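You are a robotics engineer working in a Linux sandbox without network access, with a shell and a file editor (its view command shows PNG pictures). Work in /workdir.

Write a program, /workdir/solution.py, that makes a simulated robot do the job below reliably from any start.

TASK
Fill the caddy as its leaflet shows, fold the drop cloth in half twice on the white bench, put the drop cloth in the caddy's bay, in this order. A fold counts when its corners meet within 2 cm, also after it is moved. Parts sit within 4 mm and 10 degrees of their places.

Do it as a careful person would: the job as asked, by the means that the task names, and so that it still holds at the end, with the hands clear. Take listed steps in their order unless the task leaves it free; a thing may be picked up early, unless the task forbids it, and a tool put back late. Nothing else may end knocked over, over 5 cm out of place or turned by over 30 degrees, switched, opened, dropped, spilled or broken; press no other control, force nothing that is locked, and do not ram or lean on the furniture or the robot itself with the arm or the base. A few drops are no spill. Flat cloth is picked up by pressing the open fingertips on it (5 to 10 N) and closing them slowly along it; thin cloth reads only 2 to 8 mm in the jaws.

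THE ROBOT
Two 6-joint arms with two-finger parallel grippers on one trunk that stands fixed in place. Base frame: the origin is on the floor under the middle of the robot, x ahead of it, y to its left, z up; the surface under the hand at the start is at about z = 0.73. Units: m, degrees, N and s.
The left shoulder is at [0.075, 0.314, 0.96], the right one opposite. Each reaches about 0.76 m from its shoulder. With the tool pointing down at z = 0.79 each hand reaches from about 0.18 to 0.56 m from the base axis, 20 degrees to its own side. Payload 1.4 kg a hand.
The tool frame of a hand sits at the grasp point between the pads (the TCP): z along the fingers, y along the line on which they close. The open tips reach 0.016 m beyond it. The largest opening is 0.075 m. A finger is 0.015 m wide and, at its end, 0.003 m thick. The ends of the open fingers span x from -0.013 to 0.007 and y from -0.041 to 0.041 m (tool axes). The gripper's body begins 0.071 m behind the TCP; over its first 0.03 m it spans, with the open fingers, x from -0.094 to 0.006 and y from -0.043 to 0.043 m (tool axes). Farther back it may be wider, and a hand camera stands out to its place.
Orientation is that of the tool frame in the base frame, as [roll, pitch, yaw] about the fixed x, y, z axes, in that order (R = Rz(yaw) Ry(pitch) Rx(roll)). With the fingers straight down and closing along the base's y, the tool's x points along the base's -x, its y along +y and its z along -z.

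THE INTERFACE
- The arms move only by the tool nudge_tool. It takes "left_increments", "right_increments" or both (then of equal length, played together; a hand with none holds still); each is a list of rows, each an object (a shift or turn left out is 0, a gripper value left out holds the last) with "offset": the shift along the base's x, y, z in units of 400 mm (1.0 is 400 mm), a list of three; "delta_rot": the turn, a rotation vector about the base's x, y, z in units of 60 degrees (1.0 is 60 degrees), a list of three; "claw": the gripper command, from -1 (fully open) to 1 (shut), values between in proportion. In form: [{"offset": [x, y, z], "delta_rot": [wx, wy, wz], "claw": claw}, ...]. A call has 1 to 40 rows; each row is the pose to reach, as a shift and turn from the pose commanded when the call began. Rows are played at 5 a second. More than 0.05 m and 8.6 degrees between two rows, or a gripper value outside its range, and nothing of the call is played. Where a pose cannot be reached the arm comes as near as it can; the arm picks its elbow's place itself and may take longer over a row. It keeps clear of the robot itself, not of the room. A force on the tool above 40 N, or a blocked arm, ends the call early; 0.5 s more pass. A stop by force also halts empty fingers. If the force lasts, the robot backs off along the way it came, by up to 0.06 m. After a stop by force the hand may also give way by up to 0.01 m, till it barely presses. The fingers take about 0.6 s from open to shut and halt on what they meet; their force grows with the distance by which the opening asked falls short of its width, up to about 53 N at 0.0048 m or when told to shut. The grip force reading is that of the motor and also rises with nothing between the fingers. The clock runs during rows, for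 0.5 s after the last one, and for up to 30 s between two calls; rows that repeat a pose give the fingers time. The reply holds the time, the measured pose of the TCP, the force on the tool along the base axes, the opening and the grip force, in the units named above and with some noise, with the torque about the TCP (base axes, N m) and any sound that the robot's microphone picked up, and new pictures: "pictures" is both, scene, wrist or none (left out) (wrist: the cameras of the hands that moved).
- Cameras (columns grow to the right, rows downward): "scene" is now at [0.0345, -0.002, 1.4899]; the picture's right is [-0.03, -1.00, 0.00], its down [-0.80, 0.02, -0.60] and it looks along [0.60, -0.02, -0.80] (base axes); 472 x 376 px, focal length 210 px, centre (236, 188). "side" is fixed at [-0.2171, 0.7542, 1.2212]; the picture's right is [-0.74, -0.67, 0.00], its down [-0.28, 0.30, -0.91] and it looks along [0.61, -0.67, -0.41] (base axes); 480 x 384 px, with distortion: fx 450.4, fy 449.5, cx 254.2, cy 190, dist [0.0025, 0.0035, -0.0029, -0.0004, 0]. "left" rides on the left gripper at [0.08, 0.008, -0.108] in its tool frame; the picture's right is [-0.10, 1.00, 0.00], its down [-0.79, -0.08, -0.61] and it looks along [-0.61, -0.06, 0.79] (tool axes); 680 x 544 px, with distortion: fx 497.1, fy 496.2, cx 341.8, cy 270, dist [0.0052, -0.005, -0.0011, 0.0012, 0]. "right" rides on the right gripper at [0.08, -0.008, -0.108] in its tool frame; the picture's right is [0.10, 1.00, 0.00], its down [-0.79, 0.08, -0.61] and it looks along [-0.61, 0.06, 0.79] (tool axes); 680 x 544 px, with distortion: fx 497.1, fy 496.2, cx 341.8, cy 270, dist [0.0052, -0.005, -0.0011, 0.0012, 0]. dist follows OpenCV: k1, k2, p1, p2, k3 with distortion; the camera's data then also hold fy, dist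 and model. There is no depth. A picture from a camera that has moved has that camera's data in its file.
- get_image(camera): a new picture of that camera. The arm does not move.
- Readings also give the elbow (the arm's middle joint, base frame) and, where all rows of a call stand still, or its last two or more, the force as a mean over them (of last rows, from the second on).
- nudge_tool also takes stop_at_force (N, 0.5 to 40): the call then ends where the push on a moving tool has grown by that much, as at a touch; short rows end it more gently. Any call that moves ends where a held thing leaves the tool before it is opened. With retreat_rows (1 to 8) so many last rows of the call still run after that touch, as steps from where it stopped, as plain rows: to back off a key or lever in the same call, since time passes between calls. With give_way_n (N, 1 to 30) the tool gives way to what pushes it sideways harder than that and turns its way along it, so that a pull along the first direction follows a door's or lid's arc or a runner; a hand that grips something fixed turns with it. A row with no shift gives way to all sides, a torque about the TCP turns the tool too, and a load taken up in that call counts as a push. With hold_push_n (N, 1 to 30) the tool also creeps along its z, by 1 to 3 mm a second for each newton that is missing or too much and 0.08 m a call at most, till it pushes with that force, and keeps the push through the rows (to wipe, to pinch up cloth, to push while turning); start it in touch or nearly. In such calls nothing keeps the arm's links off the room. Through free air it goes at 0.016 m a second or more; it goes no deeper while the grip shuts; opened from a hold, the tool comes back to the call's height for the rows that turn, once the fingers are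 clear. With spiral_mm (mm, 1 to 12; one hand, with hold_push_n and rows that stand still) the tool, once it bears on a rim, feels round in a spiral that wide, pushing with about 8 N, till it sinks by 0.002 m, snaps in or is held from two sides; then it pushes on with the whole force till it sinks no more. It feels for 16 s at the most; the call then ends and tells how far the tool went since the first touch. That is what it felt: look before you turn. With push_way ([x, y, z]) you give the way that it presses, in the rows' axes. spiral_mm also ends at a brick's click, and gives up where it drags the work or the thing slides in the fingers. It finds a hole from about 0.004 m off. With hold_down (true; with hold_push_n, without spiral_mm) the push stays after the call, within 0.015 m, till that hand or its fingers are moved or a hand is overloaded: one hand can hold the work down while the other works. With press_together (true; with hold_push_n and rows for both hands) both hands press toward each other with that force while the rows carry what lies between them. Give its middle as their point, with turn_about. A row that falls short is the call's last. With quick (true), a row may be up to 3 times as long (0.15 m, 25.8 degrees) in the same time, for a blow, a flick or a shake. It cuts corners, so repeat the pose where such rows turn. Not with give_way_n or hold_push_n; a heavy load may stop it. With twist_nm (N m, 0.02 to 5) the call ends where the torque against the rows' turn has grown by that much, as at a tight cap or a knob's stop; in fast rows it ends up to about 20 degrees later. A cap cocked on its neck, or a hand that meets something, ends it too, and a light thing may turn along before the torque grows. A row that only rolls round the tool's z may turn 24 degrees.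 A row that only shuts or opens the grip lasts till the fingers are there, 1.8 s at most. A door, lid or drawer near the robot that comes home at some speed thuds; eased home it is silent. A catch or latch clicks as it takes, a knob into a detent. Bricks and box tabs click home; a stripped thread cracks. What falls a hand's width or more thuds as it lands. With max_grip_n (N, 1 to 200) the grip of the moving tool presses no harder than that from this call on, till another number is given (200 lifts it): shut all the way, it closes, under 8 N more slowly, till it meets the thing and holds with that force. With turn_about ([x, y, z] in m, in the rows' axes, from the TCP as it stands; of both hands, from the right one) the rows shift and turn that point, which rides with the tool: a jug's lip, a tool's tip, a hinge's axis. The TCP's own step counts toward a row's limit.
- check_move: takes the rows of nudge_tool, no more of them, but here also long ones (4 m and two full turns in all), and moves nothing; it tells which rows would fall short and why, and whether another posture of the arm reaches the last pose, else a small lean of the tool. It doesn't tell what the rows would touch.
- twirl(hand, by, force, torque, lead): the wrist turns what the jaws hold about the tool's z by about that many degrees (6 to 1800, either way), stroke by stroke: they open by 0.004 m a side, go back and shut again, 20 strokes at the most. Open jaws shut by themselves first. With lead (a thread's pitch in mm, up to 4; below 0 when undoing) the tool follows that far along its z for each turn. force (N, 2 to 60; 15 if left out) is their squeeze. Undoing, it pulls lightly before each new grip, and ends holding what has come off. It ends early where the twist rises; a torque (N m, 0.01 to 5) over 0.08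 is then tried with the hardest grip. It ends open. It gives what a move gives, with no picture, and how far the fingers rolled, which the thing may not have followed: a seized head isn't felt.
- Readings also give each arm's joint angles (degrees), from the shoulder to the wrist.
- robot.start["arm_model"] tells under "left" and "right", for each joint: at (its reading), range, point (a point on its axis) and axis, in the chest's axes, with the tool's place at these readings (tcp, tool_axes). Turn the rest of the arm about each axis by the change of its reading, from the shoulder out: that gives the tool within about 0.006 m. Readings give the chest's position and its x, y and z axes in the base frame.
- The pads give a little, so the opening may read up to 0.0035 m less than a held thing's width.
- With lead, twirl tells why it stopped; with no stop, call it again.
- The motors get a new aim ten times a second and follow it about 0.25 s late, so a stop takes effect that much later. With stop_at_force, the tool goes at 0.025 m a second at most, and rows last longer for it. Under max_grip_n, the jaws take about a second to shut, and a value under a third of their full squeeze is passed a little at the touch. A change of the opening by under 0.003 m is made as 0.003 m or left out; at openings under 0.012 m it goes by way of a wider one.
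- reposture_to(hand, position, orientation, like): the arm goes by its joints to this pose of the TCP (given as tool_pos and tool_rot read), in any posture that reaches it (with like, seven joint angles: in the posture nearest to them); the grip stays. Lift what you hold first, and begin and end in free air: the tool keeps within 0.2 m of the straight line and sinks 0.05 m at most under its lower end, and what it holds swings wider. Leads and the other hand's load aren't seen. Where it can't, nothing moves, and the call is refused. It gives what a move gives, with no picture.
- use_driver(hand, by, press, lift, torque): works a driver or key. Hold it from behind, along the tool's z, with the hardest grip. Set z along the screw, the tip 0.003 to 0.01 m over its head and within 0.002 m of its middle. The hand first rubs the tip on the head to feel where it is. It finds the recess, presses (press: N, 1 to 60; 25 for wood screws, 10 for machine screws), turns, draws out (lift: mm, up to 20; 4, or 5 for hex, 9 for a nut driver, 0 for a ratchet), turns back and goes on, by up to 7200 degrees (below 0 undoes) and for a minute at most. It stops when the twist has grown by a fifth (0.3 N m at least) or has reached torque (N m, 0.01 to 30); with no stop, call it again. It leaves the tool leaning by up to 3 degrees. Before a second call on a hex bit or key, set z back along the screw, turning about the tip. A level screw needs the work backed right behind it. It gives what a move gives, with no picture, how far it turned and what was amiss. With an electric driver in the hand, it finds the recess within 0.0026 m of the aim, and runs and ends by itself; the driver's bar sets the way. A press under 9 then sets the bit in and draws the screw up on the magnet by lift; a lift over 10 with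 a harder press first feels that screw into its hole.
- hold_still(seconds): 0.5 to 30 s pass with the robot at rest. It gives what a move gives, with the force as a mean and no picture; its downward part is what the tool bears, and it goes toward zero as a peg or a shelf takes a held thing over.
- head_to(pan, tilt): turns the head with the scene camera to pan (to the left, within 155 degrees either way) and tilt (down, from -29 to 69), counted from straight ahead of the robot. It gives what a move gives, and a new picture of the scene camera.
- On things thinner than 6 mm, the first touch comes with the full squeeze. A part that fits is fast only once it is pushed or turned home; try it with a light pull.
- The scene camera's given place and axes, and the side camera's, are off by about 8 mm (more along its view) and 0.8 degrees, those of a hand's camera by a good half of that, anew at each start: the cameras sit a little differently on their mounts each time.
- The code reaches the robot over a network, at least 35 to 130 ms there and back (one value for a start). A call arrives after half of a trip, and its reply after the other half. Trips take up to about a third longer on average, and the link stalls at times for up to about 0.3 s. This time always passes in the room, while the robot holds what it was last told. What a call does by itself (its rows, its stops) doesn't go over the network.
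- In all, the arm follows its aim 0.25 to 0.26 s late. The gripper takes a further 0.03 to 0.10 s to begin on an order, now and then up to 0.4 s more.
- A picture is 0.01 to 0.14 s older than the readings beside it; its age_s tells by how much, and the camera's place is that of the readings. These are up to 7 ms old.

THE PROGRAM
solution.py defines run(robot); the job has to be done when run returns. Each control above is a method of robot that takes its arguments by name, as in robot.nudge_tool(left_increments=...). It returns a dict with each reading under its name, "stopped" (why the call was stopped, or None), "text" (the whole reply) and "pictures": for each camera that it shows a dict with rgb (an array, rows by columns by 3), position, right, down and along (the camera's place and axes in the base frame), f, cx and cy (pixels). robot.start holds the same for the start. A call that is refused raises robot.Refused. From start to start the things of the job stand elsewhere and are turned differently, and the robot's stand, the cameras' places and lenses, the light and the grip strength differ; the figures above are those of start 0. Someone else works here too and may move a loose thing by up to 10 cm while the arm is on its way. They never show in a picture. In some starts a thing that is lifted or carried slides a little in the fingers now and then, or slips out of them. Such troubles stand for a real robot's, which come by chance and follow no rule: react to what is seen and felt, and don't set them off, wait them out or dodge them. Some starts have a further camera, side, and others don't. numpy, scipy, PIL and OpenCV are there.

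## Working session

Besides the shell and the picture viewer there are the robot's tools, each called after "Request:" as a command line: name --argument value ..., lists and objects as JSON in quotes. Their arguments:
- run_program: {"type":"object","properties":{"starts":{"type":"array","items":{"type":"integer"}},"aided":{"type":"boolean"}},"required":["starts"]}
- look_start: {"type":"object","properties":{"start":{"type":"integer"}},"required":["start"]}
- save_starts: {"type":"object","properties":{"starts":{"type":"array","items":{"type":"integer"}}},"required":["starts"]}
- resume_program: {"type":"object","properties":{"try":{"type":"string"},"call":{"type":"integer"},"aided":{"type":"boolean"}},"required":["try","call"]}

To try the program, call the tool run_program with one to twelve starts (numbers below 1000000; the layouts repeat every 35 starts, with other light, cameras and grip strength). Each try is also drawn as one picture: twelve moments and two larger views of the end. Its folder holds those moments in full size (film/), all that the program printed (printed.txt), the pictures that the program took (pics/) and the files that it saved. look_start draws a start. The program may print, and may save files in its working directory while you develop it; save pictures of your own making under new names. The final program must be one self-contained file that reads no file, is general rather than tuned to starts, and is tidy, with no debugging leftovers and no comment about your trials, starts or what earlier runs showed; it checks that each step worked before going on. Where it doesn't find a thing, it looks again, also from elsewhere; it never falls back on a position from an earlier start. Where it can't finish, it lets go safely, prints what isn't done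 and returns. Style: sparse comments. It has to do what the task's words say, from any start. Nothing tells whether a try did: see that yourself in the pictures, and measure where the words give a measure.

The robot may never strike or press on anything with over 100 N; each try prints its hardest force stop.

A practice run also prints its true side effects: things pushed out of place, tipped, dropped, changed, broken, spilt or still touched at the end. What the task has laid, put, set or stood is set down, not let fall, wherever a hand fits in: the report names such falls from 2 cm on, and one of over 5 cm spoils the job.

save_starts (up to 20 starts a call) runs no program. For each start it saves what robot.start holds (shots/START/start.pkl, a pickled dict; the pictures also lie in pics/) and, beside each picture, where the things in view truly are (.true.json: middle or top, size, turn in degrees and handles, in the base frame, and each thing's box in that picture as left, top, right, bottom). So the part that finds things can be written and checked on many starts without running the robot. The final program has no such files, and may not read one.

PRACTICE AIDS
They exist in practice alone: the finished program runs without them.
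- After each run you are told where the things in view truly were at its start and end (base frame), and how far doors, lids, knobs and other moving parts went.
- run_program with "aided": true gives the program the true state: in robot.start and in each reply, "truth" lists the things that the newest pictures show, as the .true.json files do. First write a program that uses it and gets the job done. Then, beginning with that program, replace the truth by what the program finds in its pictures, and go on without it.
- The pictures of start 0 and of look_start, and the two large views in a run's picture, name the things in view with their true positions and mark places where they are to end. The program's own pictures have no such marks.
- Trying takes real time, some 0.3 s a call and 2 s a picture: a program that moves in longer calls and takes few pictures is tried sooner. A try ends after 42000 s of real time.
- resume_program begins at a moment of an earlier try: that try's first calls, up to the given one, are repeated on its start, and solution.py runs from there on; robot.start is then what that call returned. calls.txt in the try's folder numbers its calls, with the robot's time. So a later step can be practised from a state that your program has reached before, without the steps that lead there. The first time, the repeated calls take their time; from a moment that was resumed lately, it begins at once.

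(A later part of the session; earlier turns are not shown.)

```bash
cd /workdir && cat src/a_base.py src/b_arm.py
```

```text
"""Fill the paint caddy, fold the drop cloth twice and lay it in the caddy's bay."""
from contextlib import contextmanager, suppress
from copy import copy
from functools import cache, reduce
from itertools import chain, product
from typing import NamedTuple

import cv2
import numpy as np
from numpy import cos, pi, radians, sin
from numpy.linalg import norm
from scipy import ndimage
from scipy.optimize import least_squares
from scipy.spatial.transform import Rotation

BENCH = 0.73
EAST, NORTH, UP = np.eye(3)
OPEN = 0.075


class Trouble(Exception):
    """A step could not be done."""


class Blocked(Trouble):
    """The arm did not get where it was sent."""


class Dropped(Exception):
    """What the hand held is gone."""


# ---------------------------------------------------------------- geometry

def turn(vector):
    return Rotation.from_rotvec(vector).as_matrix()


def turn_of(matrix):
    return Rotation.from_matrix(matrix).as_rotvec()


def about(axis, angle):
    angle = np.asarray(angle)[..., None, None]
    cross = np.cross(np.eye(3), axis)
    return np.eye(3) + sin(angle) * cross + (1 - cos(angle)) * (cross @ cross)


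def unit(v):
    return v / np.maximum(norm(v, axis=-1, keepdims=True), 1e-12)


def level(angle):
    """Horizontal unit vectors."""
    return np.stack([cos(angle), sin(angle), np.zeros_like(angle)], -1)


def bearing(v):
    return np.arctan2(v[..., 1], v[..., 0])


def wrap(angle):
    return (angle + pi) % (2 * pi) - pi


def at_height(point, z):
    return np.array([point[0], point[1], z])


def frame_along(axis, side):
    x = unit(np.cross(side, axis))
    return np.c_[x, np.cross(axis, x), axis]


def hand_frame(heading, pitch):
    """Fingers down, then leaning forward by pitch towards heading."""
    return about(UP, heading) @ about(NORTH, pi - pitch)


# -------------------------------------------------------------- kinematics

SHOULDER, UPPER_ARM, FOREARM, WRIST = np.array([[0.02, 0, 0.96], [0, 0, 0.264], [0.245, 0, 0.06], [0.074, 0, 0]])
TOOL_OFFSET = np.array([0.044, 0, 0.1663])
TOOL_AT_ZERO = about(NORTH, pi / 2)
STIFFNESS = np.array([80, 80, 80, 10, 10, 10])
JOINT_LOW = radians([-140, -88, -72, -88, -88, -118])
JOINT_HIGH = radians([140, 118, 85, 88, 88, 118])


def forward(base, q):
    """TCP, tool axes, and a point and an axis for each joint; for one or many postures."""
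    q = np.moveaxis(q, -1, 0)
    swing = about(UP, q[0])
    upper, fore, wrist = (swing @ about(NORTH, angle) for angle in np.cumsum(q[1:4], 0))
    R = wrist @ about(UP, q[4]) @ about(EAST, q[5]) @ TOOL_AT_ZERO
    zero = np.zeros_like(R[..., 0])
    points = base + np.cumsum([zero, swing @ SHOULDER, upper @ UPPER_ARM, fore @ FOREARM, wrist @ WRIST, zero], 0)
    axes = np.array([swing[..., 2], swing[..., 1], swing[..., 1], swing[..., 1], wrist[..., 2], R[..., 2]])
    return points[5] + R @ TOOL_OFFSET, R, points, axes


def inverse(base, p, R):
    """Joint angles for one or many tool poses; the elbow bends past its limit where the arm is too short."""
    centre = p - R @ TOOL_OFFSET - base
    swing = bearing(centre)
    M = about(UP, -swing) @ R @ TOOL_AT_ZERO.T
    dip = np.arctan2(-M[..., 2, 0], M[..., 0, 0])
    r = np.hypot(centre[..., 0], centre[..., 1]) - SHOULDER[0] - WRIST[0] * cos(dip)
    z = centre[..., 2] - SHOULDER[2] + WRIST[0] * sin(dip)
    upper, fore = norm(UPPER_ARM), norm(FOREARM)
    stretch = (r * r + z * z - upper ** 2 - fore ** 2) / (2 * upper * fore)
    bend = np.arccos(np.clip(stretch, -1, 1)) - np.sqrt(np.maximum(stretch - 1, 0))
    lift = np.arctan2(r, z) - np.arctan2(fore * sin(bend), upper + fore * cos(bend))
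    elbow = bend - np.arctan2(FOREARM[0], FOREARM[2])
    return np.stack([swing, lift, elbow, dip - lift - elbow, np.arcsin(np.clip(M[..., 1, 0], -1, 1)),
                     np.arctan2(-M[..., 1, 2], M[..., 1, 1])], -1)


def margins(q):
    return np.minimum(q - JOINT_LOW, JOINT_HIGH - q)


class Arm:
    """One arm: its calibration, and commands that lead each joint by its friction lag."""

    def __init__(self, name, start):
        self.name = name
        self.side = 1 if name == 'left' else -1
        self.base = np.array([0.06, 0.3 * self.side, 0])
        self.offsets, self.shift, self.tilt = np.zeros(6), np.zeros(3), np.zeros(3)
        self.read(start)
        self.aim = self.q.copy()
        self.opening = OPEN
        self.lag = np.stack([np.zeros(6), radians([0.25, 1.1, 0.8, 0.6, 0.7, 0.7])], 1)
        self.lag_cov = np.tile(np.diag(radians([0.3, 0.25]) ** 2), (6, 1, 1))
        camera = start['pictures'][name]
        p, R = forward(self.base, self.q)[:2]
        self.eye = R.T @ (camera['position'] - p), R.T @ camera_axes(camera)
        self.attempt, self.failures, self.shyness = None, [], 0

    @contextmanager
    def wary(self):
        """If the step fails, keep away from the pose that was attempted, and from the trunk if the arm was stopped."""
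        try:
            yield
        except Trouble as trouble:
            log('TROUBLE', trouble)  #D
            self.failures.append(self.attempt)
            self.shyness += 0.005 * isinstance(trouble, Blocked)

    def take_heart(self):
        self.failures, self.shyness = [], 0

    def read(self, reply):
        R = Rotation.from_euler('xyz', reply[self.name + '_tool_rot'], degrees=True).as_matrix()
        self.q = inverse(self.base, np.array(reply[self.name + '_tool_pos']), R)
        self.width = reply[self.name + '_width']
        self.force = np.array(reply[self.name + '_contact_force'])

    @property
    def mount(self):
        """The shift and turn by which the whole arm is off."""
        pivot, R = self.base + 0.96 * UP, turn(self.tilt + [0.002 * self.side, -0.015, 0])
        return pivot - R @ pivot + self.shift, R

    def chain(self, q=None):
        """Like forward, but as the arm truly stands."""
        origin, M = self.mount
        p, R, points, axes = forward(self.base, (self.q if q is None else q) + self.offsets)
        return p @ M.T + origin, M @ R, points @ M.T + origin, axes @ M.T

    def pose(self, q=None):
        return self.chain(q)[:2]

    def joints(self, p, R):
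        origin, M = self.mount
        return inverse(self.base, (p - origin) @ M, M.T @ R) - self.offsets

    def slack(self, p, R):
        """How far the joints stay from their limits, in radians; negative out of reach."""
        return margins(self.joints(p, R)).min(-1)

    def jacobian(self, point):
        """How a point that rides with the tool moves with each joint."""
        _, _, origins, axes = self.chain()
        return np.cross(axes, point - origins).T

    def raised(self, p, R, z):
        """The pose lifted to at least that height, and drawn in as far as the reach demands."""
        if z <= p[2]:
            return p, R
        points = at_height(p, z) - np.outer(np.arange(0, 0.15, 0.005), level(bearing(p - self.base)))
        return points[np.argmax(self.slack(points, R) > 0.03)], R

    def line(self, poses, start=None):
        """Joint path along straight lines through the poses."""
        q = self.q if start is None else start
        path, (p0, R0) = [q[None]], self.pose(q)
        for p, R in poses:
            w = turn_of(R @ R0.T)
            t = np.linspace(0, 1, 2 + int(max(norm(p - p0) / 0.01, norm(w) / 0.04)))[1:, None]
            path.append(self.joints(p0 + t * (p - p0), turn(t * w) @ R0))
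            p0, R0 = p, R
        return self.checked(np.vstack(path))

    def arc(self, pose, start=None):
        """Joint path that turns all joints evenly."""
        q, goal = self.q if start is None else start, self.joints(*pose)
        return self.checked(np.linspace(q, goal, 2 + int(np.abs(goal - q).max() / 0.03)))

    def checked(self, path):
        if (margins(path[1:]) + [0, 0, 0.2, 0, 0, 0]).min() < -0.07:
            raise Trouble(f'the {self.name} hand cannot reach')
        return path

    def effort(self, path):
        """Progress along a joint path, in rows at full speed."""
        p, R = forward(self.base, path)[:2]
        shifts, turns = norm(np.diff(p, axis=0), axis=1), norm(turn_of(R[1:] @ R[:-1].mT), axis=1)
        return np.r_[0, np.cumsum(np.maximum(shifts / 0.04, turns / 0.125) + 1e-6)]

    def lead(self, path):
        """Commands that drag the joints along the path."""
        middle, half = self.lag.T
        aims, aim, q = [], self.aim, self.q
        for goal in path:
            moving = np.abs(goal - q) > 0.08 * half + radians(0.02)
            aim = np.where(moving, goal + middle + half * np.sign(goal - q), aim)
            q = np.where(moving, goal, q)
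            aims.append(np.clip(aim, JOINT_LOW, JOINT_HIGH))
        return aims

    def pushing(self, force):
        """The command with which the fingertips press with this force where they are."""
        p, R, origins, axes = forward(self.base, self.q + self.offsets)
        give = np.cross(axes, p + 0.014 * R[:, 2] - origins) @ force / STIFFNESS
        middle, half = self.lag.T
        return self.q + middle + give + np.clip(give, -half, half)

    def learn(self, before, aims):
        """Update each joint's dead band from the lag that is left after a free move."""
        middle, half = self.lag.T
        if np.abs(self.aim - self.q - middle).max() > radians(5):
            return
        q, way = before, np.zeros(6)
        for aim in aims:
            dragged = np.clip(q, aim - middle - half, aim - middle + half)
            way = np.where(np.abs(dragged - q) > 1e-4, np.sign(dragged - q), way)
            q = dragged
        for j in np.flatnonzero(way):
            h = np.array([1, way[j]])
            travel = min(np.abs(self.q - before).max(), 0.5)
            cov = self.lag_cov[j] + np.diag(radians([0.3, 0.15]) ** 2) * (travel + 0.02)
            gain = cov @ h / (h @ cov @ h + radians(0.15) ** 2)
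            self.lag[j] += gain * (self.aim[j] - self.q[j] - h @ self.lag[j])
            self.lag_cov[j] = cov - np.outer(gain, h @ cov)
        self.lag[:, 1] = np.clip(self.lag[:, 1], radians(0.1), radians(2))
        self.lag[:, 0] = np.clip(self.lag[:, 0], *(self.aim - self.q + np.outer([-1.2, 1.2], self.lag[:, 1])))

    def forget_aim(self):
        """The robot has reset its command to about where the arm is."""
        self.aim = self.q.copy()
        self.lag[:, 0] = 0
        self.lag_cov[:] = np.diag(radians([0.6, 0.1]) ** 2)


def camera_axes(picture):
    u, _, vt = np.linalg.svd(np.c_[picture['right'], picture['down'], picture['along']])
    return u @ vt


class Body:
    """Plays joint paths on the robot."""

    def __init__(self, robot):
        self.robot = robot
        self.left, self.right = self.arms = Arm('left', robot.start), Arm('right', robot.start)
        self.reply = robot.start

    def call(self, control, **arguments):
        self.reply = getattr(self.robot, control)(**arguments)
        for arm in self.arms:
            arm.read(self.reply)
        return self.reply

    def send(self, aims, openings=None, **options):
        """One call through the commanded joint angles; steps that are too long are split."""
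        poses = {arm: [forward(arm.base, q)[:2] for q in [arm.aim, *aims[arm]]] for arm in aims}
        count = len(next(iter(aims.values())))
        widths = {arm: np.r_[arm.opening, np.broadcast_to((openings or {}).get(arm, arm.opening), count)] for arm in aims}
        rows = {arm: [] for arm in aims}
        for i in range(count):
            steps = {arm: (way[i + 1][0] - way[i][0], turn_of(way[i + 1][1] @ way[i][1].T)) for arm, way in poses.items()}
            parts = 1 + int(max(max(norm(d) / 0.049, norm(w) / 0.147) for d, w in steps.values()))
            for arm, (d, w) in steps.items():
                p, R = poses[arm][i]
                rows[arm] += [(p + t * d, turn(t * w) @ R, widths[arm][i + 1]) for t in np.arange(1, parts + 1) / parts]
        origin = {arm: poses[arm][0] for arm in aims}
        total = len(next(iter(rows.values())))
        for first in range(0, total, 40):
            arguments = dict(options)
            if first + 40 < total:
                arguments.pop('pictures', None)
            for arm in aims:
                p0, R0 = origin[arm]
                arguments[arm.name + '_increments'] = [
                    {'offset': ((p - p0) / 0.4).tolist(), 'delta_rot': (turn_of(R @ R0.T) * 3 / pi).tolist(),
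                     'claw': float(np.clip(1 - 2 * width / OPEN, -1, 1))} for p, R, width in rows[arm][first:first + 40]]
                origin[arm] = rows[arm][first:first + 40][-1][:2]
            reply = self.call('nudge_tool', **arguments)
            short = [arm for arm in aims if reply['stopped'] or f'{arm.name} hand out of reach' in reply['text']]
            for arm in aims:
                arm.aim, arm.opening = aims[arm][-1], widths[arm][-1]
            for arm in short:
                arm.forget_aim()
            if short:
                return False
        return True

    def move(self, paths, speed=1.0, openings=None, free=True, rest=0, **options):
        """Run joint paths together, easing in and out. False if the robot stopped short."""
        efforts = {arm: arm.effort(path) for arm, path in paths.items()}
        length = max(effort[-1] for effort in efforts.values()) / speed
        pace = [1.0]
        while sum(pace) < length:
            i = np.arange(len(pace) + 1)
            pace = np.minimum(1, np.minimum(0.5 * (i + 1), 0.25 * 2.0 ** i[::-1]))
        t = np.r_[np.cumsum(pace) / sum(pace), np.ones(rest)]
        before = {arm: arm.q for arm in paths}
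        aims = {arm: arm.lead(np.stack([np.interp(t * efforts[arm][-1], efforts[arm], joint) for joint in path.T], 1))
                for arm, path in paths.items()}
        done = self.send(aims, openings, **options)
        if done and free:
            for arm in paths:
                arm.learn(before[arm], aims[arm])
        return done

    def reach(self, goals, within=0.002, tries=3, speed=0.5, **options):
        """Straight to the goal poses, then correct what is left."""
        for _ in range(tries):
            if not self.move({arm: arm.line([pose]) for arm, pose in goals.items()}, speed, **options):
                return False
            goals = {arm: (p, R) for arm, (p, R) in goals.items()
                     if norm(arm.pose()[0] - p) > within or norm(turn_of(arm.pose()[1] @ R.T)) > 10 * within}
            if not goals:
                break
        return True

    def inch(self, arm, *steps, free=True, **options):
        """Turn a few joints by these steps in turn, while their friction holds the others."""
        middle, half = arm.lag.T
        before, q, aims = arm.q, arm.q, []
        for step in steps:
            rows = 2 + int(np.abs(step).max() / 0.015)
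            aims += list(q + middle + half * np.sign(step) + np.outer(np.arange(1, rows + 1) / rows, step))
            q = q + step
        done = self.send({arm: aims + aims[-1:]}, **options)
        if done and free:
            arm.learn(before, aims)
        return done

    def ease(self, *arms):
        """Stop pushing, without moving."""
        return self.send({arm: [arm.q + arm.lag[:, 0]] * 2 for arm in arms})

    def grip(self, openings, rows=1, **options):
        """Change the openings evenly over some rows while the arms stand still."""
        ramps = {arm: np.linspace(min(arm.opening, arm.width) if width < arm.width else arm.width, width, rows + 1)[1:]
                 for arm, width in openings.items()}
        return self.send({arm: [arm.aim] * rows for arm in openings}, ramps, **options)
```

```bash
cd /workdir && cat src/e_world.py src/f_hands.py
```

```text
# ----------------------------------------------------------- room to move

DEPTH = 0.018
WRIST_SPHERES = slice(10, 13)


class Part:
    """A paint pot (named by its colour) or a brush (numbered), maybe sunk in a hole."""

    def __init__(self, name, foot, axis=UP, sunk=0):
        self.name, self.foot, self.axis = name, np.array(foot, float), np.array(axis, float)
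        self.is_pot, self.sunk = name in PAINTS, sunk
        self.radius, self.length = (0.015, 0.044) if self.is_pot else (0.007, 0.098)

    def __str__(self):
        return f'the {self.name} pot' if self.is_pot else f'brush {self.name + 1}'

    @property
    def upright(self):
        return self.axis[2] > 0.8

    @property
    def middle(self):
        return self.along(self.length / 2)

    def along(self, distance):
        return self.foot + np.multiply.outer(distance, self.axis)

    def moved(self, p, R):
        return Part(self.name, R @ self.foot + p, R @ self.axis, self.sunk)

    def seen_from(self, p, R):
        return Part(self.name, (self.foot - p) @ R, self.axis @ R, self.sunk)

    def reversed(self):
        return Part(self.name, self.along(self.length), -self.axis)

    def levelled(self):
        """Exactly standing or lying, if it nearly is."""
        axis = unit(self.axis * ([0, 0, 1] if abs(self.axis[2]) > 0.99 else [1, 1, 0] if abs(self.axis[2]) < 0.1 else 1))
        return Part(self.name, self.middle - axis * self.length / 2, axis, self.sunk)

    def distance(self, points):
        return cylinder_distance(points - self.middle, self.axis, self.radius, self.length)

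    def spheres(self):
        centres = self.along(np.linspace(self.radius, self.length - self.radius, int(self.length / self.radius)))
        return np.c_[centres, np.full(len(centres), 1.1 * self.radius)]


def outside(*excesses):
    return np.sqrt(sum(np.maximum(e, 0) ** 2 for e in excesses)) + np.minimum(reduce(np.maximum, excesses), 0)


def box_distance(points, low, high):
    return outside(*(np.maximum(a - x, x - b) for x, a, b in zip(np.moveaxis(points, -1, 0), low, high)))


def cylinder_distance(offsets, axis, radius, length):
    axial = offsets @ axis
    radial = np.sqrt(np.abs(np.einsum('...i,...i', offsets, offsets) - axial ** 2))
    return outside(radial - radius, np.abs(axial) - length / 2)


@cache
def hand_spheres(width):
    """The hand as spheres (x, y, z, radius) in the tool frame."""
    spheres = [(80, 0, -108, 24), (45, 0, -125, 14), (-44, 0, -120, 34), (-44, 0, -165, 42)]
    spheres += [(x, y, -86, 17) for x in (-79, -55, -31, -8) for y in (-42, -14, 14, 42)]
    for z, front, thick in ((15, -5, 3), (8, -10, 4.5), (0, -17, 5.5), (-8, -24, 7), (-17, -32, 9), (-28, -42, 14),
                            (-40, -53, 19), (-52, -66, 24), (-64, -82, 24)):
        pad = [(x, 0) for x in np.linspace(front, 6.5, 2 + int(-front / 11))]
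        back = [(6.5, thick), (front / 2, 0.7 * thick), (front, 0.3 * thick)]
        spheres += [(x, side * (500 * width + y), z, 0.5) for x, y in pad + back for side in (1, -1)]
    return np.array(spheres) / 1000


def placed(spheres, p, R):
    return spheres[:, :3] @ R.mT + p[..., None, :]


class World:
    """What is known about the bench."""

    def __init__(self, caddy, board, sheet, arms=()):
        self.arms = arms
        self.caddy, self.board, self.sheet = self.landmarks = caddy, board, sheet
        self.parts = {i: self.brush_at_home(i) for i in range(3)}
        self.done = set()

    def brush_at_home(self, i):
        return Part(i, self.board.world([0.052 * (i - 1), 0.105, Board.TOP]), sunk=DEPTH)

    def seat(self, name):
        """The part as it is to sit in the caddy."""
        return Part(name, self.caddy.world([*Caddy.HOLES[name][:2], Caddy.FLOOR]), sunk=DEPTH)

    def regions(self, points):
        """Which points lie over the bench, the cloth, the board and the caddy."""
        sheet, board, caddy = (mark.local(points)[..., :2] for mark in (self.sheet, self.board, self.caddy))
        bench = (np.abs(points[..., 0] - self.sheet.place[0]) < 0.27) & (np.abs(points[..., 1] + 0.1) < 0.7)
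        return bench, *((np.abs(at) < half).all(-1) for at, half in ((sheet, Sheet.HALF), (board, (0.075, 0.145)), (caddy, (0.105, 0.188))))

    def floor(self, points):
        bench, sheet, board, caddy = self.regions(points)
        block = caddy & (self.caddy.local(points)[..., 1] < -0.078)
        return BENCH + np.select([block, caddy, board, sheet, bench], [Caddy.TOP, Caddy.FLOOR, Board.TOP, 0.001, 0], np.nan)

    def albedo(self, points):
        """The colour of the ground as a multiple of the bench's."""
        bench, sheet, board, caddy = (region[..., None] for region in self.regions(points))
        bench = bench & (points[..., 1:2] < self.board.place[1] + 0.15)
        return np.select([caddy, board, sheet, bench], np.array(
            [(0.8, 0.69, 0.53), (0.77, 0.63, 0.44), (1.22, 1.19, 1.11), (1, 1, 1)]), np.nan)

    def distance(self, points, skip=()):
        """From points to the nearest thing other than the bench top; exact up to some centimetres."""
        def near(centre, radius):
            return box_distance(centre, low, high) < radius + 0.07

        flat = points.reshape(-1, 3).T.copy()
        low, high = flat.min(1, initial=9), flat.max(1, initial=-9)
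        sheet = self.sheet.local(points)
        gaps = [np.maximum(0.82 * (Sheet.HALF[0] + 0.02 + 0.7 * sheet[..., 2] - sheet[..., 0]), np.abs(sheet[..., 1] + 0.03) - 0.27)]
        if near(self.caddy.frame[0], 0.215):
            at = self.caddy.local(points)
            gaps += [np.maximum(box_distance(at, (-0.105, -0.078, -1), (0.105, 0.188, Caddy.RIM)),
                                -box_distance(at, (-0.1, -0.073, Caddy.FLOOR), (0.1, 0.183, 1))),
                     box_distance(at, (-0.105, -0.188, -1), (0.105, -0.078, Caddy.TOP))]
        if near(self.board.frame[0], 0.165):
            at = self.board.local(points)
            gaps += [box_distance(at, (-0.075, -0.145, -1), (0.075, 0.145, Board.TOP)),
                     box_distance(at, (-0.067, 0.09, -1), (0.067, 0.12, 0.03))]
        gaps += [part.distance(points) for name, part in self.parts.items() if name not in skip and near(part.middle, 0.03)]
        return reduce(np.minimum, gaps)

    def clearance(self, spheres, p, R, skip=()):
        points = placed(spheres, p, R)
        return (np.minimum(self.distance(points, skip), points[..., 2] - BENCH + 0.004) - spheres[:, 3]).min(-1)


def arm_spheres(posture, width):
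    """Centres and radii of spheres that cover an arm, for one or many postures."""
    p, R, (_, shoulder, elbow, knuckle, wrist, _), axes = posture
    knob = elbow + 0.06 * unit(np.cross(knuckle - elbow, axes[2]))
    links = [(a + t * (b - a), r) for a, b, r in ((shoulder, elbow, 0.04), (knob, knuckle, 0.035)) for t in (0.2, 0.4, 0.6, 0.8)]
    links += [(elbow, 0.075), (knob, 0.048), (knuckle, 0.045), (wrist, 0.04), (wrist + 0.06 * axes[4], 0.038)]
    hand = hand_spheres(width)
    hand = hand[(hand[:, 3] > 0.01) | (np.arange(len(hand)) % 7 == 0)]
    centres = np.concatenate([np.stack([centre for centre, _ in links], -2), placed(hand, p, R)], -2)
    return centres, np.r_[[r for _, r in links], hand[:, 3]]


def arms_gap(postures, width):
    """Room between the arms: the lesser of the true one and the one that the robot reckons with."""
    gaps = []
    for true in (0, 1):
        (a, ra), (b, rb) = (arm_spheres(arm.chain(q) if true else forward(arm.base, q), width) for arm, q in postures.items())
        squares = (a * a).sum(-1)[..., None] + (b * b).sum(-1)[..., None, :] - 2 * a @ b.mT
        gaps.append((np.sqrt(np.abs(squares)) - ra[:, None] - rb).min((-1, -2)))
    return np.minimum(*gaps)


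def trunk_clearance(arm, spheres, p, R):
    """Distance to the robot's own trunk: the lesser of the true one and the one that the robot reckons with."""
    points = np.array([placed(spheres, p, R) + 0.004 * EAST, placed(spheres, *forward(arm.base, arm.joints(p, R))[:2])])
    plate = box_distance(points, (-1, -0.405, 0.79), (0.167, 0.405, 0.86))
    shoulder = cylinder_distance(points - arm.base - 1.05 * UP, UP, 0.09, 0.4)
    return (np.minimum(plate, shoulder) - spheres[:, 3]).min((0, -1)) - arm.shyness


class Worker(Body):
    """Moves about the bench and looks at it."""

    def __init__(self, robot):
        super().__init__(robot)
        self.world = None

    def picture(self, arm):
        """What the arm's camera shows now."""
        pictures = self.reply.get('pictures') or {}
        if arm.name not in pictures:
            pictures = self.robot.get_image(camera=arm.name)['pictures']
        return View(pictures[arm.name], arm).hide_gripper()

    def look_round(self, pan, tilt):
        return View(self.call('head_to', pan=pan, tilt=tilt)['pictures']['scene'])

    def parking(self, arm):
        out = radians(72) * arm.side
        return at_height(arm.base + 0.33 * level(out), 0.98), hand_frame(out, 0.1)

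    def route(self, arm, pose, load=None, start=None):
        """The lowest joint path to the pose that keeps clear of everything."""
        spheres = hand_spheres(max(arm.opening, arm.width))
        spheres = spheres if load is None else np.vstack([spheres, load.spheres()])
        skip = () if load is None else (load.name,)
        start = arm.q if start is None else start
        ends = arm.pose(start), pose
        best = -1, None
        for z in np.arange(min(ends[0][0][2], pose[0][2]), 1.02, 0.025):
            over = [arm.raised(p, R, z) for p, R in ends]
            try:
                rise = arm.line(over[:1], start)
                across = arm.arc(over[1], rise[-1])
                path = np.vstack([rise, across, arm.line([pose], across[-1])])
            except Trouble:
                continue
            p, R = arm.pose(path)
            wanted = np.minimum(0.02, 0.25 * np.minimum(norm(p - p[0], axis=1), norm(p - p[-1], axis=1)))
            margins = self.world.clearance(spheres, p, R, skip) - wanted, 4 * (trunk_clearance(arm, spheres, p, R) - 0.4 * wanted)
            margin = min(m.min() - min(0, m[0], m[-1]) for m in margins)
            best = max(best, (margin, path), key=lambda option: option[0])
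            if margin >= -0.001:
                break
        if best[0] < -0.015:
            raise Trouble(f'no free way for the {arm.name} hand')
        return best[1]

    def detour(self, arm, pose, other):
        """A joint path to the pose that also keeps clear of the other arm."""
        best = -1, None
        for back in (0, 0.09, 0.18, 0.24):
            via = pose[0] + back * (0.3 * UP - level(bearing(pose[0] - arm.base))), pose[1]
            if trunk_clearance(arm, hand_spheres(OPEN), *via) < 0.012:
                via = pose[0] + back * (0.3 * UP + arm.side * NORTH), pose[1]
            with suppress(Trouble):
                path = self.route(arm, via)
                path = np.vstack([path, arm.line([pose], path[-1])])
                best = max(best, (arms_gap({arm: path, other: other.q}, 0.05).min(), path), key=lambda option: option[0])
            if best[0] > 0.018:
                break
        log('   GAPS sidle %.3f back %.2f' % (best[0], back))  #D
        if best[0] < 0.005:
            raise Trouble(f'the {other.name} arm is in the way')
        return best[1]

    def travel(self, goals, load=None, speed=1.0, stay=False, **options):
        """An idle arm makes way, unless it holds something or is to stay."""
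        paths = {arm: self.route(arm, pose, load) for arm, pose in goals.items()}
        for idle in set(self.arms) - set(goals):
            if stay or idle.opening == 0:
                paths = {arm: self.detour(arm, pose, idle) for arm, pose in goals.items()}
            elif arms_gap({**paths, idle: idle.q}, OPEN).min() < 0.06:
                self.move({idle: self.route(idle, self.parking(idle))})
        self.move(paths, speed, **options)
        for arm, (p, _) in goals.items():
            if norm(arm.pose()[0] - p) > 0.03:
                raise Blocked(f'the {arm.name} hand was stopped on its way')

    def park(self, *arms):
        away = {arm: self.parking(arm) for arm in arms if norm(arm.pose()[0] - self.parking(arm)[0]) > 0.05}
        if away:
            self.travel(away)

    def viewpoint(self, arm, target, distance, swing, pitch, lowest=0.9, row=130):
        """The usable pose nearest to one that shows target in that row, swing degrees off the arm's direction."""
        swings, pitches, distances = (a.ravel() for a in np.meshgrid(
            np.arange(-60, 61, 15), np.arange(-25, 46, 10), np.arange(-0.09, 0.16, 0.03)))
        R = hand_frame(bearing(target - arm.base) + radians(swing + swings), radians(pitches))
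        ray = R @ arm.eye[1] @ unit(np.array([0, (row - 270) / 497, 1]))
        p = target - ray * (distance + distances)[:, None] - R @ arm.eye[0]
        cost = np.abs(swings) / 30 + np.abs(pitches - pitch) / 20 + np.abs(distances) / 0.05
        cost += 100 * ((arm.slack(p, R) < 0.08) | (p[:, 2] < lowest) | (trunk_clearance(arm, hand_spheres(OPEN), p, R) < 0.02))
        cost += 100 * (self.world.clearance(hand_spheres(OPEN), p, R) < 0.03) + 100 * (np.abs(bearing(p - arm.base)) > 1.6)
        best = cost.argmin()
        return (p[best], R[best]) if cost[best] < 100 else None

    def overview(self):
        """Rough places of caddy, board and cloth from the head camera."""
        self.move({arm: arm.arc(self.parking(arm)) for arm in self.arms}, openings={arm: OPEN for arm in self.arms})
        for pan, tilt in ((0, 56), (-12, 50), (12, 62)):
            view = self.look_round(pan, tilt)
            found = [find_landmark(Caddy([0.47, -0.35, 0]), view, radians(np.arange(0, 360, 6))),
                     find_landmark(Board([0.42, 0.28, 0]), view, radians(np.arange(-180, 0, 6))),
                     find_landmark(Sheet([0.45, 0.05, 0]), view, radians(np.arange(-24, 25, 4)))]
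            if min(share for _, share in found) > 0.35:
                return World(*(mark for mark, _ in found), self.arms)
        raise Trouble('caddy, board and cloth were not all found')

    def look_down(self):
        """Pictures of the landmarks from high up and from many sides, with the postures."""
        world = self.world
        holes, board, sheet = world.caddy.world([0, -0.12, 0.02]), world.board.frame[0], world.sheet
        wishes = {self.left: [(board + [-0.06, 0, 0], 0.42, 0, -15), (board + [-0.14, 0.02, 0], 0.36, 10, -25),
                              (board + [0.03, 0.03, 0], 0.36, 50, -5), (board + [0.17, 0.02, 0], 0.36, 0, -15),
                              (board + [0.13, 0, 0], 0.32, -50, 5), (board + [0.1, -0.03, 0], 0.3, 30, 25),
                              (sheet.world([0.08, 0.05, 0]), 0.34, 0, 25), (sheet.world([-0.13, 0.12, 0]), 0.33, -30, 5)],
                  self.right: [(holes, 0.36, 0, -5), (holes, 0.26, -45, 5), (holes, 0.22, 0, 35), (holes, 0.24, 45, 15),
                               (sheet.world([-0.1, -0.08, 0]), 0.33, 20, 5), (sheet.world([0.1, -0.08, 0]), 0.32, -20, 25),
                               (holes, 0.2, 15, -15), (world.caddy.frame[0], 0.36, -15, 15)]}
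        shots = {arm: [] for arm in self.arms}
        for pair in zip(*wishes.values()):
            goals = {arm: self.viewpoint(arm, *wish) or self.parking(arm) for arm, wish in zip(wishes, pair)}
            if goals[self.left][0][1] - goals[self.right][0][1] < 0.25:
                goals[self.right] = self.parking(self.right)
            self.move({arm: arm.arc(pose) for arm, pose in goals.items()}, rest=1, pictures='wrist')
            for arm in goals:
                shots[arm].append((self.reply['pictures'][arm.name], arm.q))
        return shots

    def look_across(self):
        """Low pictures from where each arm reaches over to the other's side."""
        world, views = self.world, []
        for arm, mark in ((self.right, world.board), (self.left, world.caddy)):
            for x, y, pitch, swing in ((0.3, 0.02, 0.4, 0.4), (0.35, 0.08, 0.6, 0)):
                p = np.array([x, 0.5 * world.sheet.place[1] - 0.02 - y * arm.side, 0.875])
                heading = bearing(p - arm.base)
                heading += np.clip(wrap(bearing(mark.frame[0] - p) - heading), -swing, swing)
                with suppress(Trouble):
                    self.travel({arm: (p, hand_frame(heading, pitch))}, rest=1, pictures='wrist')
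                    views.append(self.picture(arm))
        return views

    def refine(self, sightings, views):
        """Adjust all to these sightings, and then to ever closer ones in the views."""
        world = self.world
        for scale in (20, 6, 2):
            adjust(sightings, self.arms, world.landmarks, scale)
        for reach in (5, 3, 2):
            sightings = [s for view in views for s in sight(view, world.landmarks, reach)]
            adjust(sightings, self.arms, world.landmarks, reach / 4)
        world.parts = {i: world.brush_at_home(i) for i in range(3)}
        return sightings

    def survey(self):
        """Calibrate both arms on the landmarks. Gives the left hand's pictures from above."""
        world, views, sightings = self.world, [], []
        for (arm, shots), mark in zip(self.look_down().items(), (world.board, world.caddy)):
            if not calibrate_eye(arm, [picture for picture, _ in shots]):
                raise Trouble(f'the {arm.name} camera does not show its fingers')
            own = [View(picture, arm, q).hide_gripper() for picture, q in shots]
            if calibrate_arm(arm, own, mark) < 150:
                raise Trouble(f'the {arm.name} camera does not show its landmark')
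            sheet = sweep(world.sheet, own, 0.04, 0.004, radians(np.arange(-4, 5)), 4)[0][1]
            sightings += [s for view in own for s in sight(view, [mark])]
            sightings += [(view, world.sheet, *rest) for view in own for _, _, *rest in sight(view, [sheet], 5)]
            views += own
        sightings = self.refine(sightings, views)
        low = [view for view in self.look_across() if lock_on(view, world.landmarks, 35)]
        log('low views', len(low))  #D
        self.refine(sightings + [s for view in low for s in sight(view, world.landmarks)], views + low)
        return [view for view in views if view.arm is self.left]
```

```bash
cd /workdir && cat src/h_grasp.py src/r_job.py; cat dev/collect.py; cat dev/rec.py dev/z1.py
```

```text
# -------------------------------------------------------------------- grasps

SPINS = radians(np.arange(0, 360, 10))


def grips(part):
    """Ways to hold the part, each as the part in the tool frame."""
    ways = []
    for pitch in np.arange(-60, 61, 5) if part.upright else np.arange(-180, 180, 7.5):
        axis = hand_frame(0, radians(pitch)).T @ UP
        spots = ((0.036, 0.002), (0.039, 0.006)) if part.is_pot else ((0.046, 0.003), (0.055, 0.003), (0.066, 0.003))
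        if not part.upright:
            spots = ((0.022, 0.003), (0.022, 0.009), (0.034, 0.006)) if part.is_pot else ((0.05, 0.009), (0.066, 0.009))
        ways += [Part(part.name, depth * UP - height * axis, axis) for height, depth in spots]
    return ways


def pitch_of(held):
    return np.arctan2(-held.axis[0], -held.axis[2])


def holding(held, target, spins, lift=0):
    """Tool poses that put the held part on the target, or above it, turned about its axis."""
    side = NORTH if abs(target.axis[2]) > 0.7 else UP
    R = frame_along(target.axis, side) @ about(UP, spins) @ frame_along(held.axis, NORTH).T
    return target.foot - R @ held.foot + lift * UP, R


def stand_off(p, R):
    """From where the open hand looks at a part and goes to grasp it."""
    return p + R @ [0.01, 0, -0.055], R


def lifted(p, R, sunk):
    """Where the hand takes a part first: straight out of a hole, and out from under the trunk."""
    return p + (0.022 + sunk) * UP + (not sunk) * 0.045 * np.maximum(-R[..., :1, 2], 0) * EAST, R


def comfort(world, arm, helds, target, gap):
    """For each grip and spin how well the arm can work at the target; negative if it cannot."""
    p, R = (np.array(a) for a in zip(*(holding(held, target, SPINS) for held in helds)))
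    away = stand_off(p, R)[0]
    stations = np.array([p, lifted(p, R, target.sunk)[0], away, (p + away) / 2])
    q = arm.joints(stations, R)
    stretch = 1 / np.maximum(sin(np.minimum(q[..., 2].min(0) + 1.33, pi / 2)), 0.1)
    room = np.minimum(0.1 * (margins(q).min((0, -1)) - 0.04), 0.012)
    room[(R[..., 2, 2] > -0.45) | (np.abs(bearing(p - arm.base)) > 1.9) | (stretch > 2.6)] = -1
    spheres, astray = hand_spheres(2 * (target.radius + gap)), ramp(-arm.side * target.foot[1], 0.1, 0.35)
    for at in stations:
        ok = room > 0
        room[ok] = np.minimum(room[ok], world.clearance(spheres, at[ok], R[ok], (target.name,)) - 0.002 - 0.008 * astray)
    for at in [*stations, *(at + rise * UP for at in stations[1:3] for rise in (0.04, 0.08))]:
        ok = room > 0
        room[ok] = np.minimum(room[ok], trunk_clearance(arm, spheres, at[ok], R[ok]) - 0.004)
    askew = np.abs(wrap(bearing(np.cross(R[..., 1], UP)) - bearing(p - arm.base)))
    worth = room + 0.032 - 0.006 * (1 + R[..., 2, 2]) - 0.002 * askew - 0.008 * stretch - 0.016 * astray
    for at, axes in arm.failures:
        worth -= 0.02 * ((norm(p - at, axis=-1) < 0.025) & (norm(R - axes, axis=(-1, -2)) < 0.5))
    return np.where(room > 0, np.maximum(worth, 0.001), -1)


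def resting_places(world, part, wish, count, axis=UP):
    """Free and flat places near the wished one, off the cloth if that can be."""
    spots = at_height(wish, 0) + grid(0.26, 0.0125)
    around = world.floor(spots[:, None] + (part.radius + 0.015 if axis[2] else part.length / 2 + 0.01) * level(np.arange(8) * pi / 4))
    spots[:, 2] = around[:, 0]
    free = world.distance(spots + 0.055 * UP, (part.name,))
    _, cloth, _, caddy = world.regions(spots)
    usable = (np.ptp(around, axis=1) < 0.0005) & (np.abs(world.sheet.local(spots)[:, 0] + 0.035) < 0.135) & ~caddy & (free > 0.035)
    cost = norm((spots - wish)[:, :2], axis=1) - 2 * np.minimum(free, 0.055) + cloth * (0.15 if part.is_pot else 0.3)
    cost[~usable] = np.inf
    for _ in range(count):
        if cost.min() < np.inf:
            spot = spots[cost.argmin()]
            cost[norm(spots - spot, axis=1) < 0.04] = np.inf
            yield Part(part.name, spot if axis[2] else spot + part.radius * UP - axis * part.length / 2, axis)


class Move(NamedTuple):
    worth: float
    arm: Arm
    held: Part
    target: Part
    spin: float


def outlook(world, arm, held, p, R):
    """How well the hand camera sees the held part's foot and the other holes from poses at a seat; 0 to 1."""
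    eye, axes = arm.eye
    holes = np.array([world.seat(name).along(DEPTH) for name in Caddy.HOLES])
    x, y, z = np.moveaxis(((holes - p[:, None] - 0.025 * UP) @ R - eye) @ axes, -1, 0)
    shown = (np.abs(x) < 0.6 * z) & (y > -0.47 * z) & (y < 0.5 * np.abs(x) - 0.13 * z) & (np.abs(x) > 0.012)
    _, y, z = (held.foot - eye) @ axes
    return ramp(y / z, -0.48, -0.33) * (0.5 + 0.5 * ramp(shown.sum(-1), 0, 3)) * (0.5 + 0.5 * ramp(pitch_of(held), 0.1, 0.2))


def move_to(world, arm, ways, target):
    """The best way to put a part on the target, or None; ways holds grips and how good each is to take."""
    moves = []
    for (held, take), puts in zip(ways, comfort(world, arm, [held for held, _ in ways], target, 0.004 if target.sunk else 0.007)
                                  if ways else ()):
        if puts.max() > 0:
            worths = (take + puts + 2 * np.minimum(take, puts)) / 4 - 0.005 * ramp(pitch_of(held), 0.4, 0.1)
            if target.sunk:
                worths -= 0.012 * (1 - outlook(world, arm, held, *holding(held, target, SPINS)))
            moves.append(Move(worths.max(), arm, held, target, SPINS[worths.argmax()]))
    return max(moves, key=lambda move: move.worth, default=None)


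def best_move(world, part, picks, stages=range(4)):
    """Where a part had best go next: its seat, between the arms, upright near one arm, or lying another way."""
    places = {1: lambda arm: resting_places(world, part, np.array([0.33, 0, 0]), 14),
              2: lambda arm: resting_places(world, part, arm.base + 0.3 * level(-0.6 * arm.side), 6),
              3: lambda arm: (place for way in (0, 0.8, -0.8, 1.6, 2.4) for place in resting_places(
                  world, part, arm.base + 0.35 * level(-0.7 * arm.side), 3, level(way * arm.side)))}
    options = []
    for stage in stages:
        for arm, ways in picks.items():
            if not stage:
                move = move_to(world, arm, [way for way in ways if abs(pitch_of(way[0]) - 0.35) < 0.55 + 0.15 * (len(ways) == 1)],
                               world.seat(part.name))
                options += [move._replace(worth=move.worth - 0.012 * (arm.side > 0))] if move else []
                continue
            for target in places[stage](arm) if ways else ():
                if norm(target.middle - part.middle) > 0.04 or target.axis @ part.axis < 0.8 or len(ways) == 1:
                    move = move_to(world, arm, ways, target)
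                    then = move and (move if stage == 2 else plan_move(world, target, range(stage)))
                    if then:
                        options.append(move._replace(worth=min(move.worth, then.worth) - 0.006))
                        if move.worth > 0.024:
                            break
        best = max(options, key=lambda move: move.worth, default=None)
        if best and (stage or best.worth > 0.026):
            break
    return best


def plan_move(world, part, stages=range(4)):
    helds = grips(part)
    picks = {arm: [way for way in zip(helds, comfort(world, arm, helds, part, 0.006).max(1)) if way[1] > 0] for arm in world.arms}
    return best_move(world, part, picks, stages)


# ------------------------------------------------------------------ the job

class Helper(Folder):
    def get_bearings(self):
        for last in (False, False, True):
            try:
                self.world = self.overview()
                return self.find_pots(self.survey())
            except Trouble:
                if last:
                    raise

    def work(self, todo):
        """Do the job, striking each step off the list once it is seen to be done."""
        self.get_bearings()
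        self.fill()
        todo.pop(0)
        half = self.fold_once(self.find_sheet())
        todo.pop(0)
        quarter = self.fold_again(half)
        todo.pop(0)
        self.take_corners(quarter)
        self.stow()
        todo.pop(0)

    def retire(self):
        """Lower whatever the hands still hold till it rests, let go, and take the hands away."""
        sinking = holding = [arm for arm in self.arms if arm.opening == 0]
        while sinking := {arm: arm.pose() for arm in sinking if present(arm)[0][2] > BENCH + 0.025}:
            with suppress(Trouble):
                self.move({arm: arm.line([(p - 0.018 * UP, R)]) for arm, (p, R) in sinking.items()}, 0.25, free=False)
            sinking = [arm for arm, (p, _) in sinking.items() if p[2] - arm.pose()[0][2] > 0.005]
        for arm in holding:
            with suppress(Trouble):
                self.release([arm], 0 * UP, arm.width + 0.016)
        for arm in self.arms if self.world else ():
            with suppress(Trouble):
                self.park(arm)


def run(robot):
    helper = Helper(robot)
    todo = ['filling the caddy', 'the first fold', 'the second fold', "laying the cloth in the caddy's bay"]
    try:
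        helper.work(todo)
    except (Trouble, robot.Refused) as trouble:
        print(f'Not done: {", ".join(todo)}; {trouble}.')
    with suppress(robot.Refused):
        helper.retire()
# collect.py run start... : replays the fill with the run's own code and stores what inspect / find_seat / notice were given -> v/col_RUN_S.pkl
import sys,re,pickle,copy as _c
run=sys.argv[1]
for S in sys.argv[2:]:
    G={};lib=open('/workdir/dev/lib.py').read().replace("for _f in sorted(glob.glob('/workdir/src/*.py')): exec(compile(open(_f).read(),_f,'exec'))","")
    exec(open(f'/workdir/runs/{run}_start{S}/solution.py').read(),G);exec(lib,G);G['log']=lambda *a:None
    R=G['Replay'](f'{run}_start{S}');n=int(re.search(r'state state after call (\d+)',open(f'/workdir/runs/{run}_start{S}/log.txt').read())[1]);R.n=n
    w=G['load_state'](G['Helper'],R,f'/workdir/runs/{run}_start{S}/state.pkl');w.reply=G['decode'](R.c[n][2])
    out=[]
    def snap(kind,arm,**k):
        W=w.world;P=lambda p:p and (p.name,p.foot.copy(),p.axis.copy(),p.sunk)
        out.append(dict(kind=kind,n=R.n,arm=_c.deepcopy({a:b for a,b in arm.__dict__.items()}),marks=[m.place.copy() for m in W.landmarks],parts=[P(p) for p in W.parts.values()],done=set(W.done),truth={a:(t.get('centre'),t.get('tilt'),t.get('yaw')) for a,t in R.truth.items()},**{a:P(b) if isinstance(b,G['Part']) else b for a,b in k.items()}))
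        return out[-1],P
    fh,fs=G['find_held'],G['find_seat']
    def find_held(held,pic):
        d,P=snap('held',pic.view.arm,held=held);r=fh(held,pic);d['result']=P(r[0]);d['score']=r[1];return r
    def find_seat(part,view,world):
        d,P=snap('seat',view.arm,part=part);r=fs(part,view,world);d['result']=P(r);return r
    G['find_held'],G['find_seat']=find_held,find_seat
    try:w.fill()
    except BaseException as e:print(S,repr(e))
    pickle.dump(out,open(f'/workdir/v/col_{run}_{S}.pkl','wb'));print(S,len(out),R.n,flush=True)


# ---- development harness (not part of the final program)
import os, pickle, time, traceback
np.set_printoptions(precision=4, suppress=True, linewidth=170)
START = int(os.getcwd().split('start')[-1]) if 'start' in os.getcwd() else -1
_LOG = None; LIMIT = 1e9
def log(*a):
    global _LOG
    if _LOG is None: _LOG = open('log.txt', 'w') if START >= 0 else __import__('sys').stdout
    print(*a, file=_LOG, flush=True)
class Recorder:
    def __init__(s, robot):
        s._r = robot; s.start = robot.start; s.Refused = robot.Refused; s.n = 0
        s.f = open('calls.pkl', 'wb'); s._dump('start', {}, robot.start); s.truth = {}; s._truth(robot.start)
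    def _truth(s, r):
        t = r.get('truth') or []
        if isinstance(t, dict): t = t.get('things', [])
        if t: s.fresh = t
        for x in t: s.truth[x['name']] = x
    def _dump(s, name, k, r):
        r = dict(r)
        if r.get('pictures'): r['pictures'] = {c: {**p, 'rgb': cv2.imencode('.png', np.asarray(p['rgb']), [cv2.IMWRITE_PNG_COMPRESSION, 1])[1]} for c, p in r['pictures'].items()}
        pickle.dump((name, k, r), s.f); s.f.flush()
    def __getattr__(s, name):
        def call(**k):
            r = getattr(s._r, name)(**k); s.n += 1; s._dump(name, k, r); s._truth(r)
            if r.get('time', 0) > LIMIT: raise TimeoutError
            return r
        return call
def state_of(w):
    return dict(arms=[{k: v for k, v in a.__dict__.items()} for a in w.arms], marks=[m.place for m in (w.world.caddy, w.world.board, w.world.sheet)],
                parts={k: (p.foot, p.axis) for k, p in w.world.parts.items()}, done=w.world.done)
def dump_state(w, name='state'):
    pickle.dump(state_of(w), open(f'{name}.pkl', 'wb')); log('state', name, 'after call', w.robot.n)
def load_state(cls, robot, path):
    d = pickle.load(open(path, 'rb')); w = cls.__new__(cls); w.robot = robot; w.reply = robot.start; w.sightings = []
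    w.left, w.right = w.arms = Arm.__new__(Arm), Arm.__new__(Arm)
    for a, s in zip(w.arms, d['arms']): a.__dict__.update({'tilt': np.array([-.002 * s['side'], .015, 0]), 'attempt': None, 'failures': [], 'shyness': 0, **s})
    w.world = World(*(k(p) for k, p in zip((Caddy, Board, Sheet), d['marks'])), w.arms)
    w.world.parts = {k: Part(k, *v) for k, v in d['parts'].items()}; w.world.done = d['done']
    return w
def corners_now(w, cams=('scene', 'side')):
    for c in cams:
        try: w.robot.get_image(camera=c)
        except Exception: pass
    t = w.robot.truth.get('drop cloth', {}); return np.array(t.get('own_corners', np.zeros((4, 3)))), t.get('top_z'), t.get('lies_open')
def note(w, tag, *arms):
    for a in arms or w.arms:
        p, R = a.pose(); log(w.robot.n, tag, a.name, 'p', p, 'pitch %.1f' % np.degrees(np.arccos(-R[2, 2])), 'F', a.force, 'w %.4f g %.1f' % (a.width, w.reply[a.name + '_grip_force']), 'stop', w.reply['stopped'])
STIFF = np.array([80, 80, 80, 10, 10, 10.])
def push_aim(a, F):
    p, R, o, ax = forward(a.base, a.q + a.offsets); tau = np.cross(ax, p + R[:, 2] * .014 - o) @ F
    return a.q + a.lag[:, 0] + tau / STIFF + a.lag[:, 1] * np.clip(tau / STIFF / a.lag[:, 1], -1, 1)
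def fresh_state(cls, robot):
    w = load_state(cls, robot, f'/workdir/states/s{START}.pkl')
    for a in w.arms:
        a.read(robot.start); a.forget_aim(); a.opening = OPEN; a.lag[:, 1] = radians([0.25, 1.1, 0.8, 0.6, 0.7, 0.7])
    if type(robot).__name__ == 'Fake': robot.arms = {a.name: a for a in w.arms}
    return w
if 'Fake' not in globals(): Fake = int


LIMIT = 1900
class Logged(Helper):
    def get_bearings(s):
        s.first_truth = dict(s.robot.truth); super().get_bearings(); dump_state(s); gauge_on(s)
        for a in s.arms: log(a.name, 'tilt', a.tilt, 'shift', a.shift, 'offsets', np.degrees(a.offsets))
    def fill(s):
        try: super().fill()
        except Exception as e:
            if isinstance(e, TimeoutError): raise
            log(traceback.format_exc()); print('FILL', repr(e)); s.retire()
        log('FILLED real %.0f sim %.0f' % (time.time() - s.t0, s.reply['time']), len(s.world.done)); dump_state(s, 'filled')
def run(robot):
    w = Logged(Recorder(robot)); w.t0 = time.time(); todo = [1, 2, 3, 4]
    try: w.work(todo)
    except Exception as e: log(traceback.format_exc()); print(todo, repr(e))
    try: w.retire()
    except Exception: log(traceback.format_exc()); print('ERR retire')
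    log('real %.0f sim %.0f' % (time.time() - w.t0, w.reply['time']))
```

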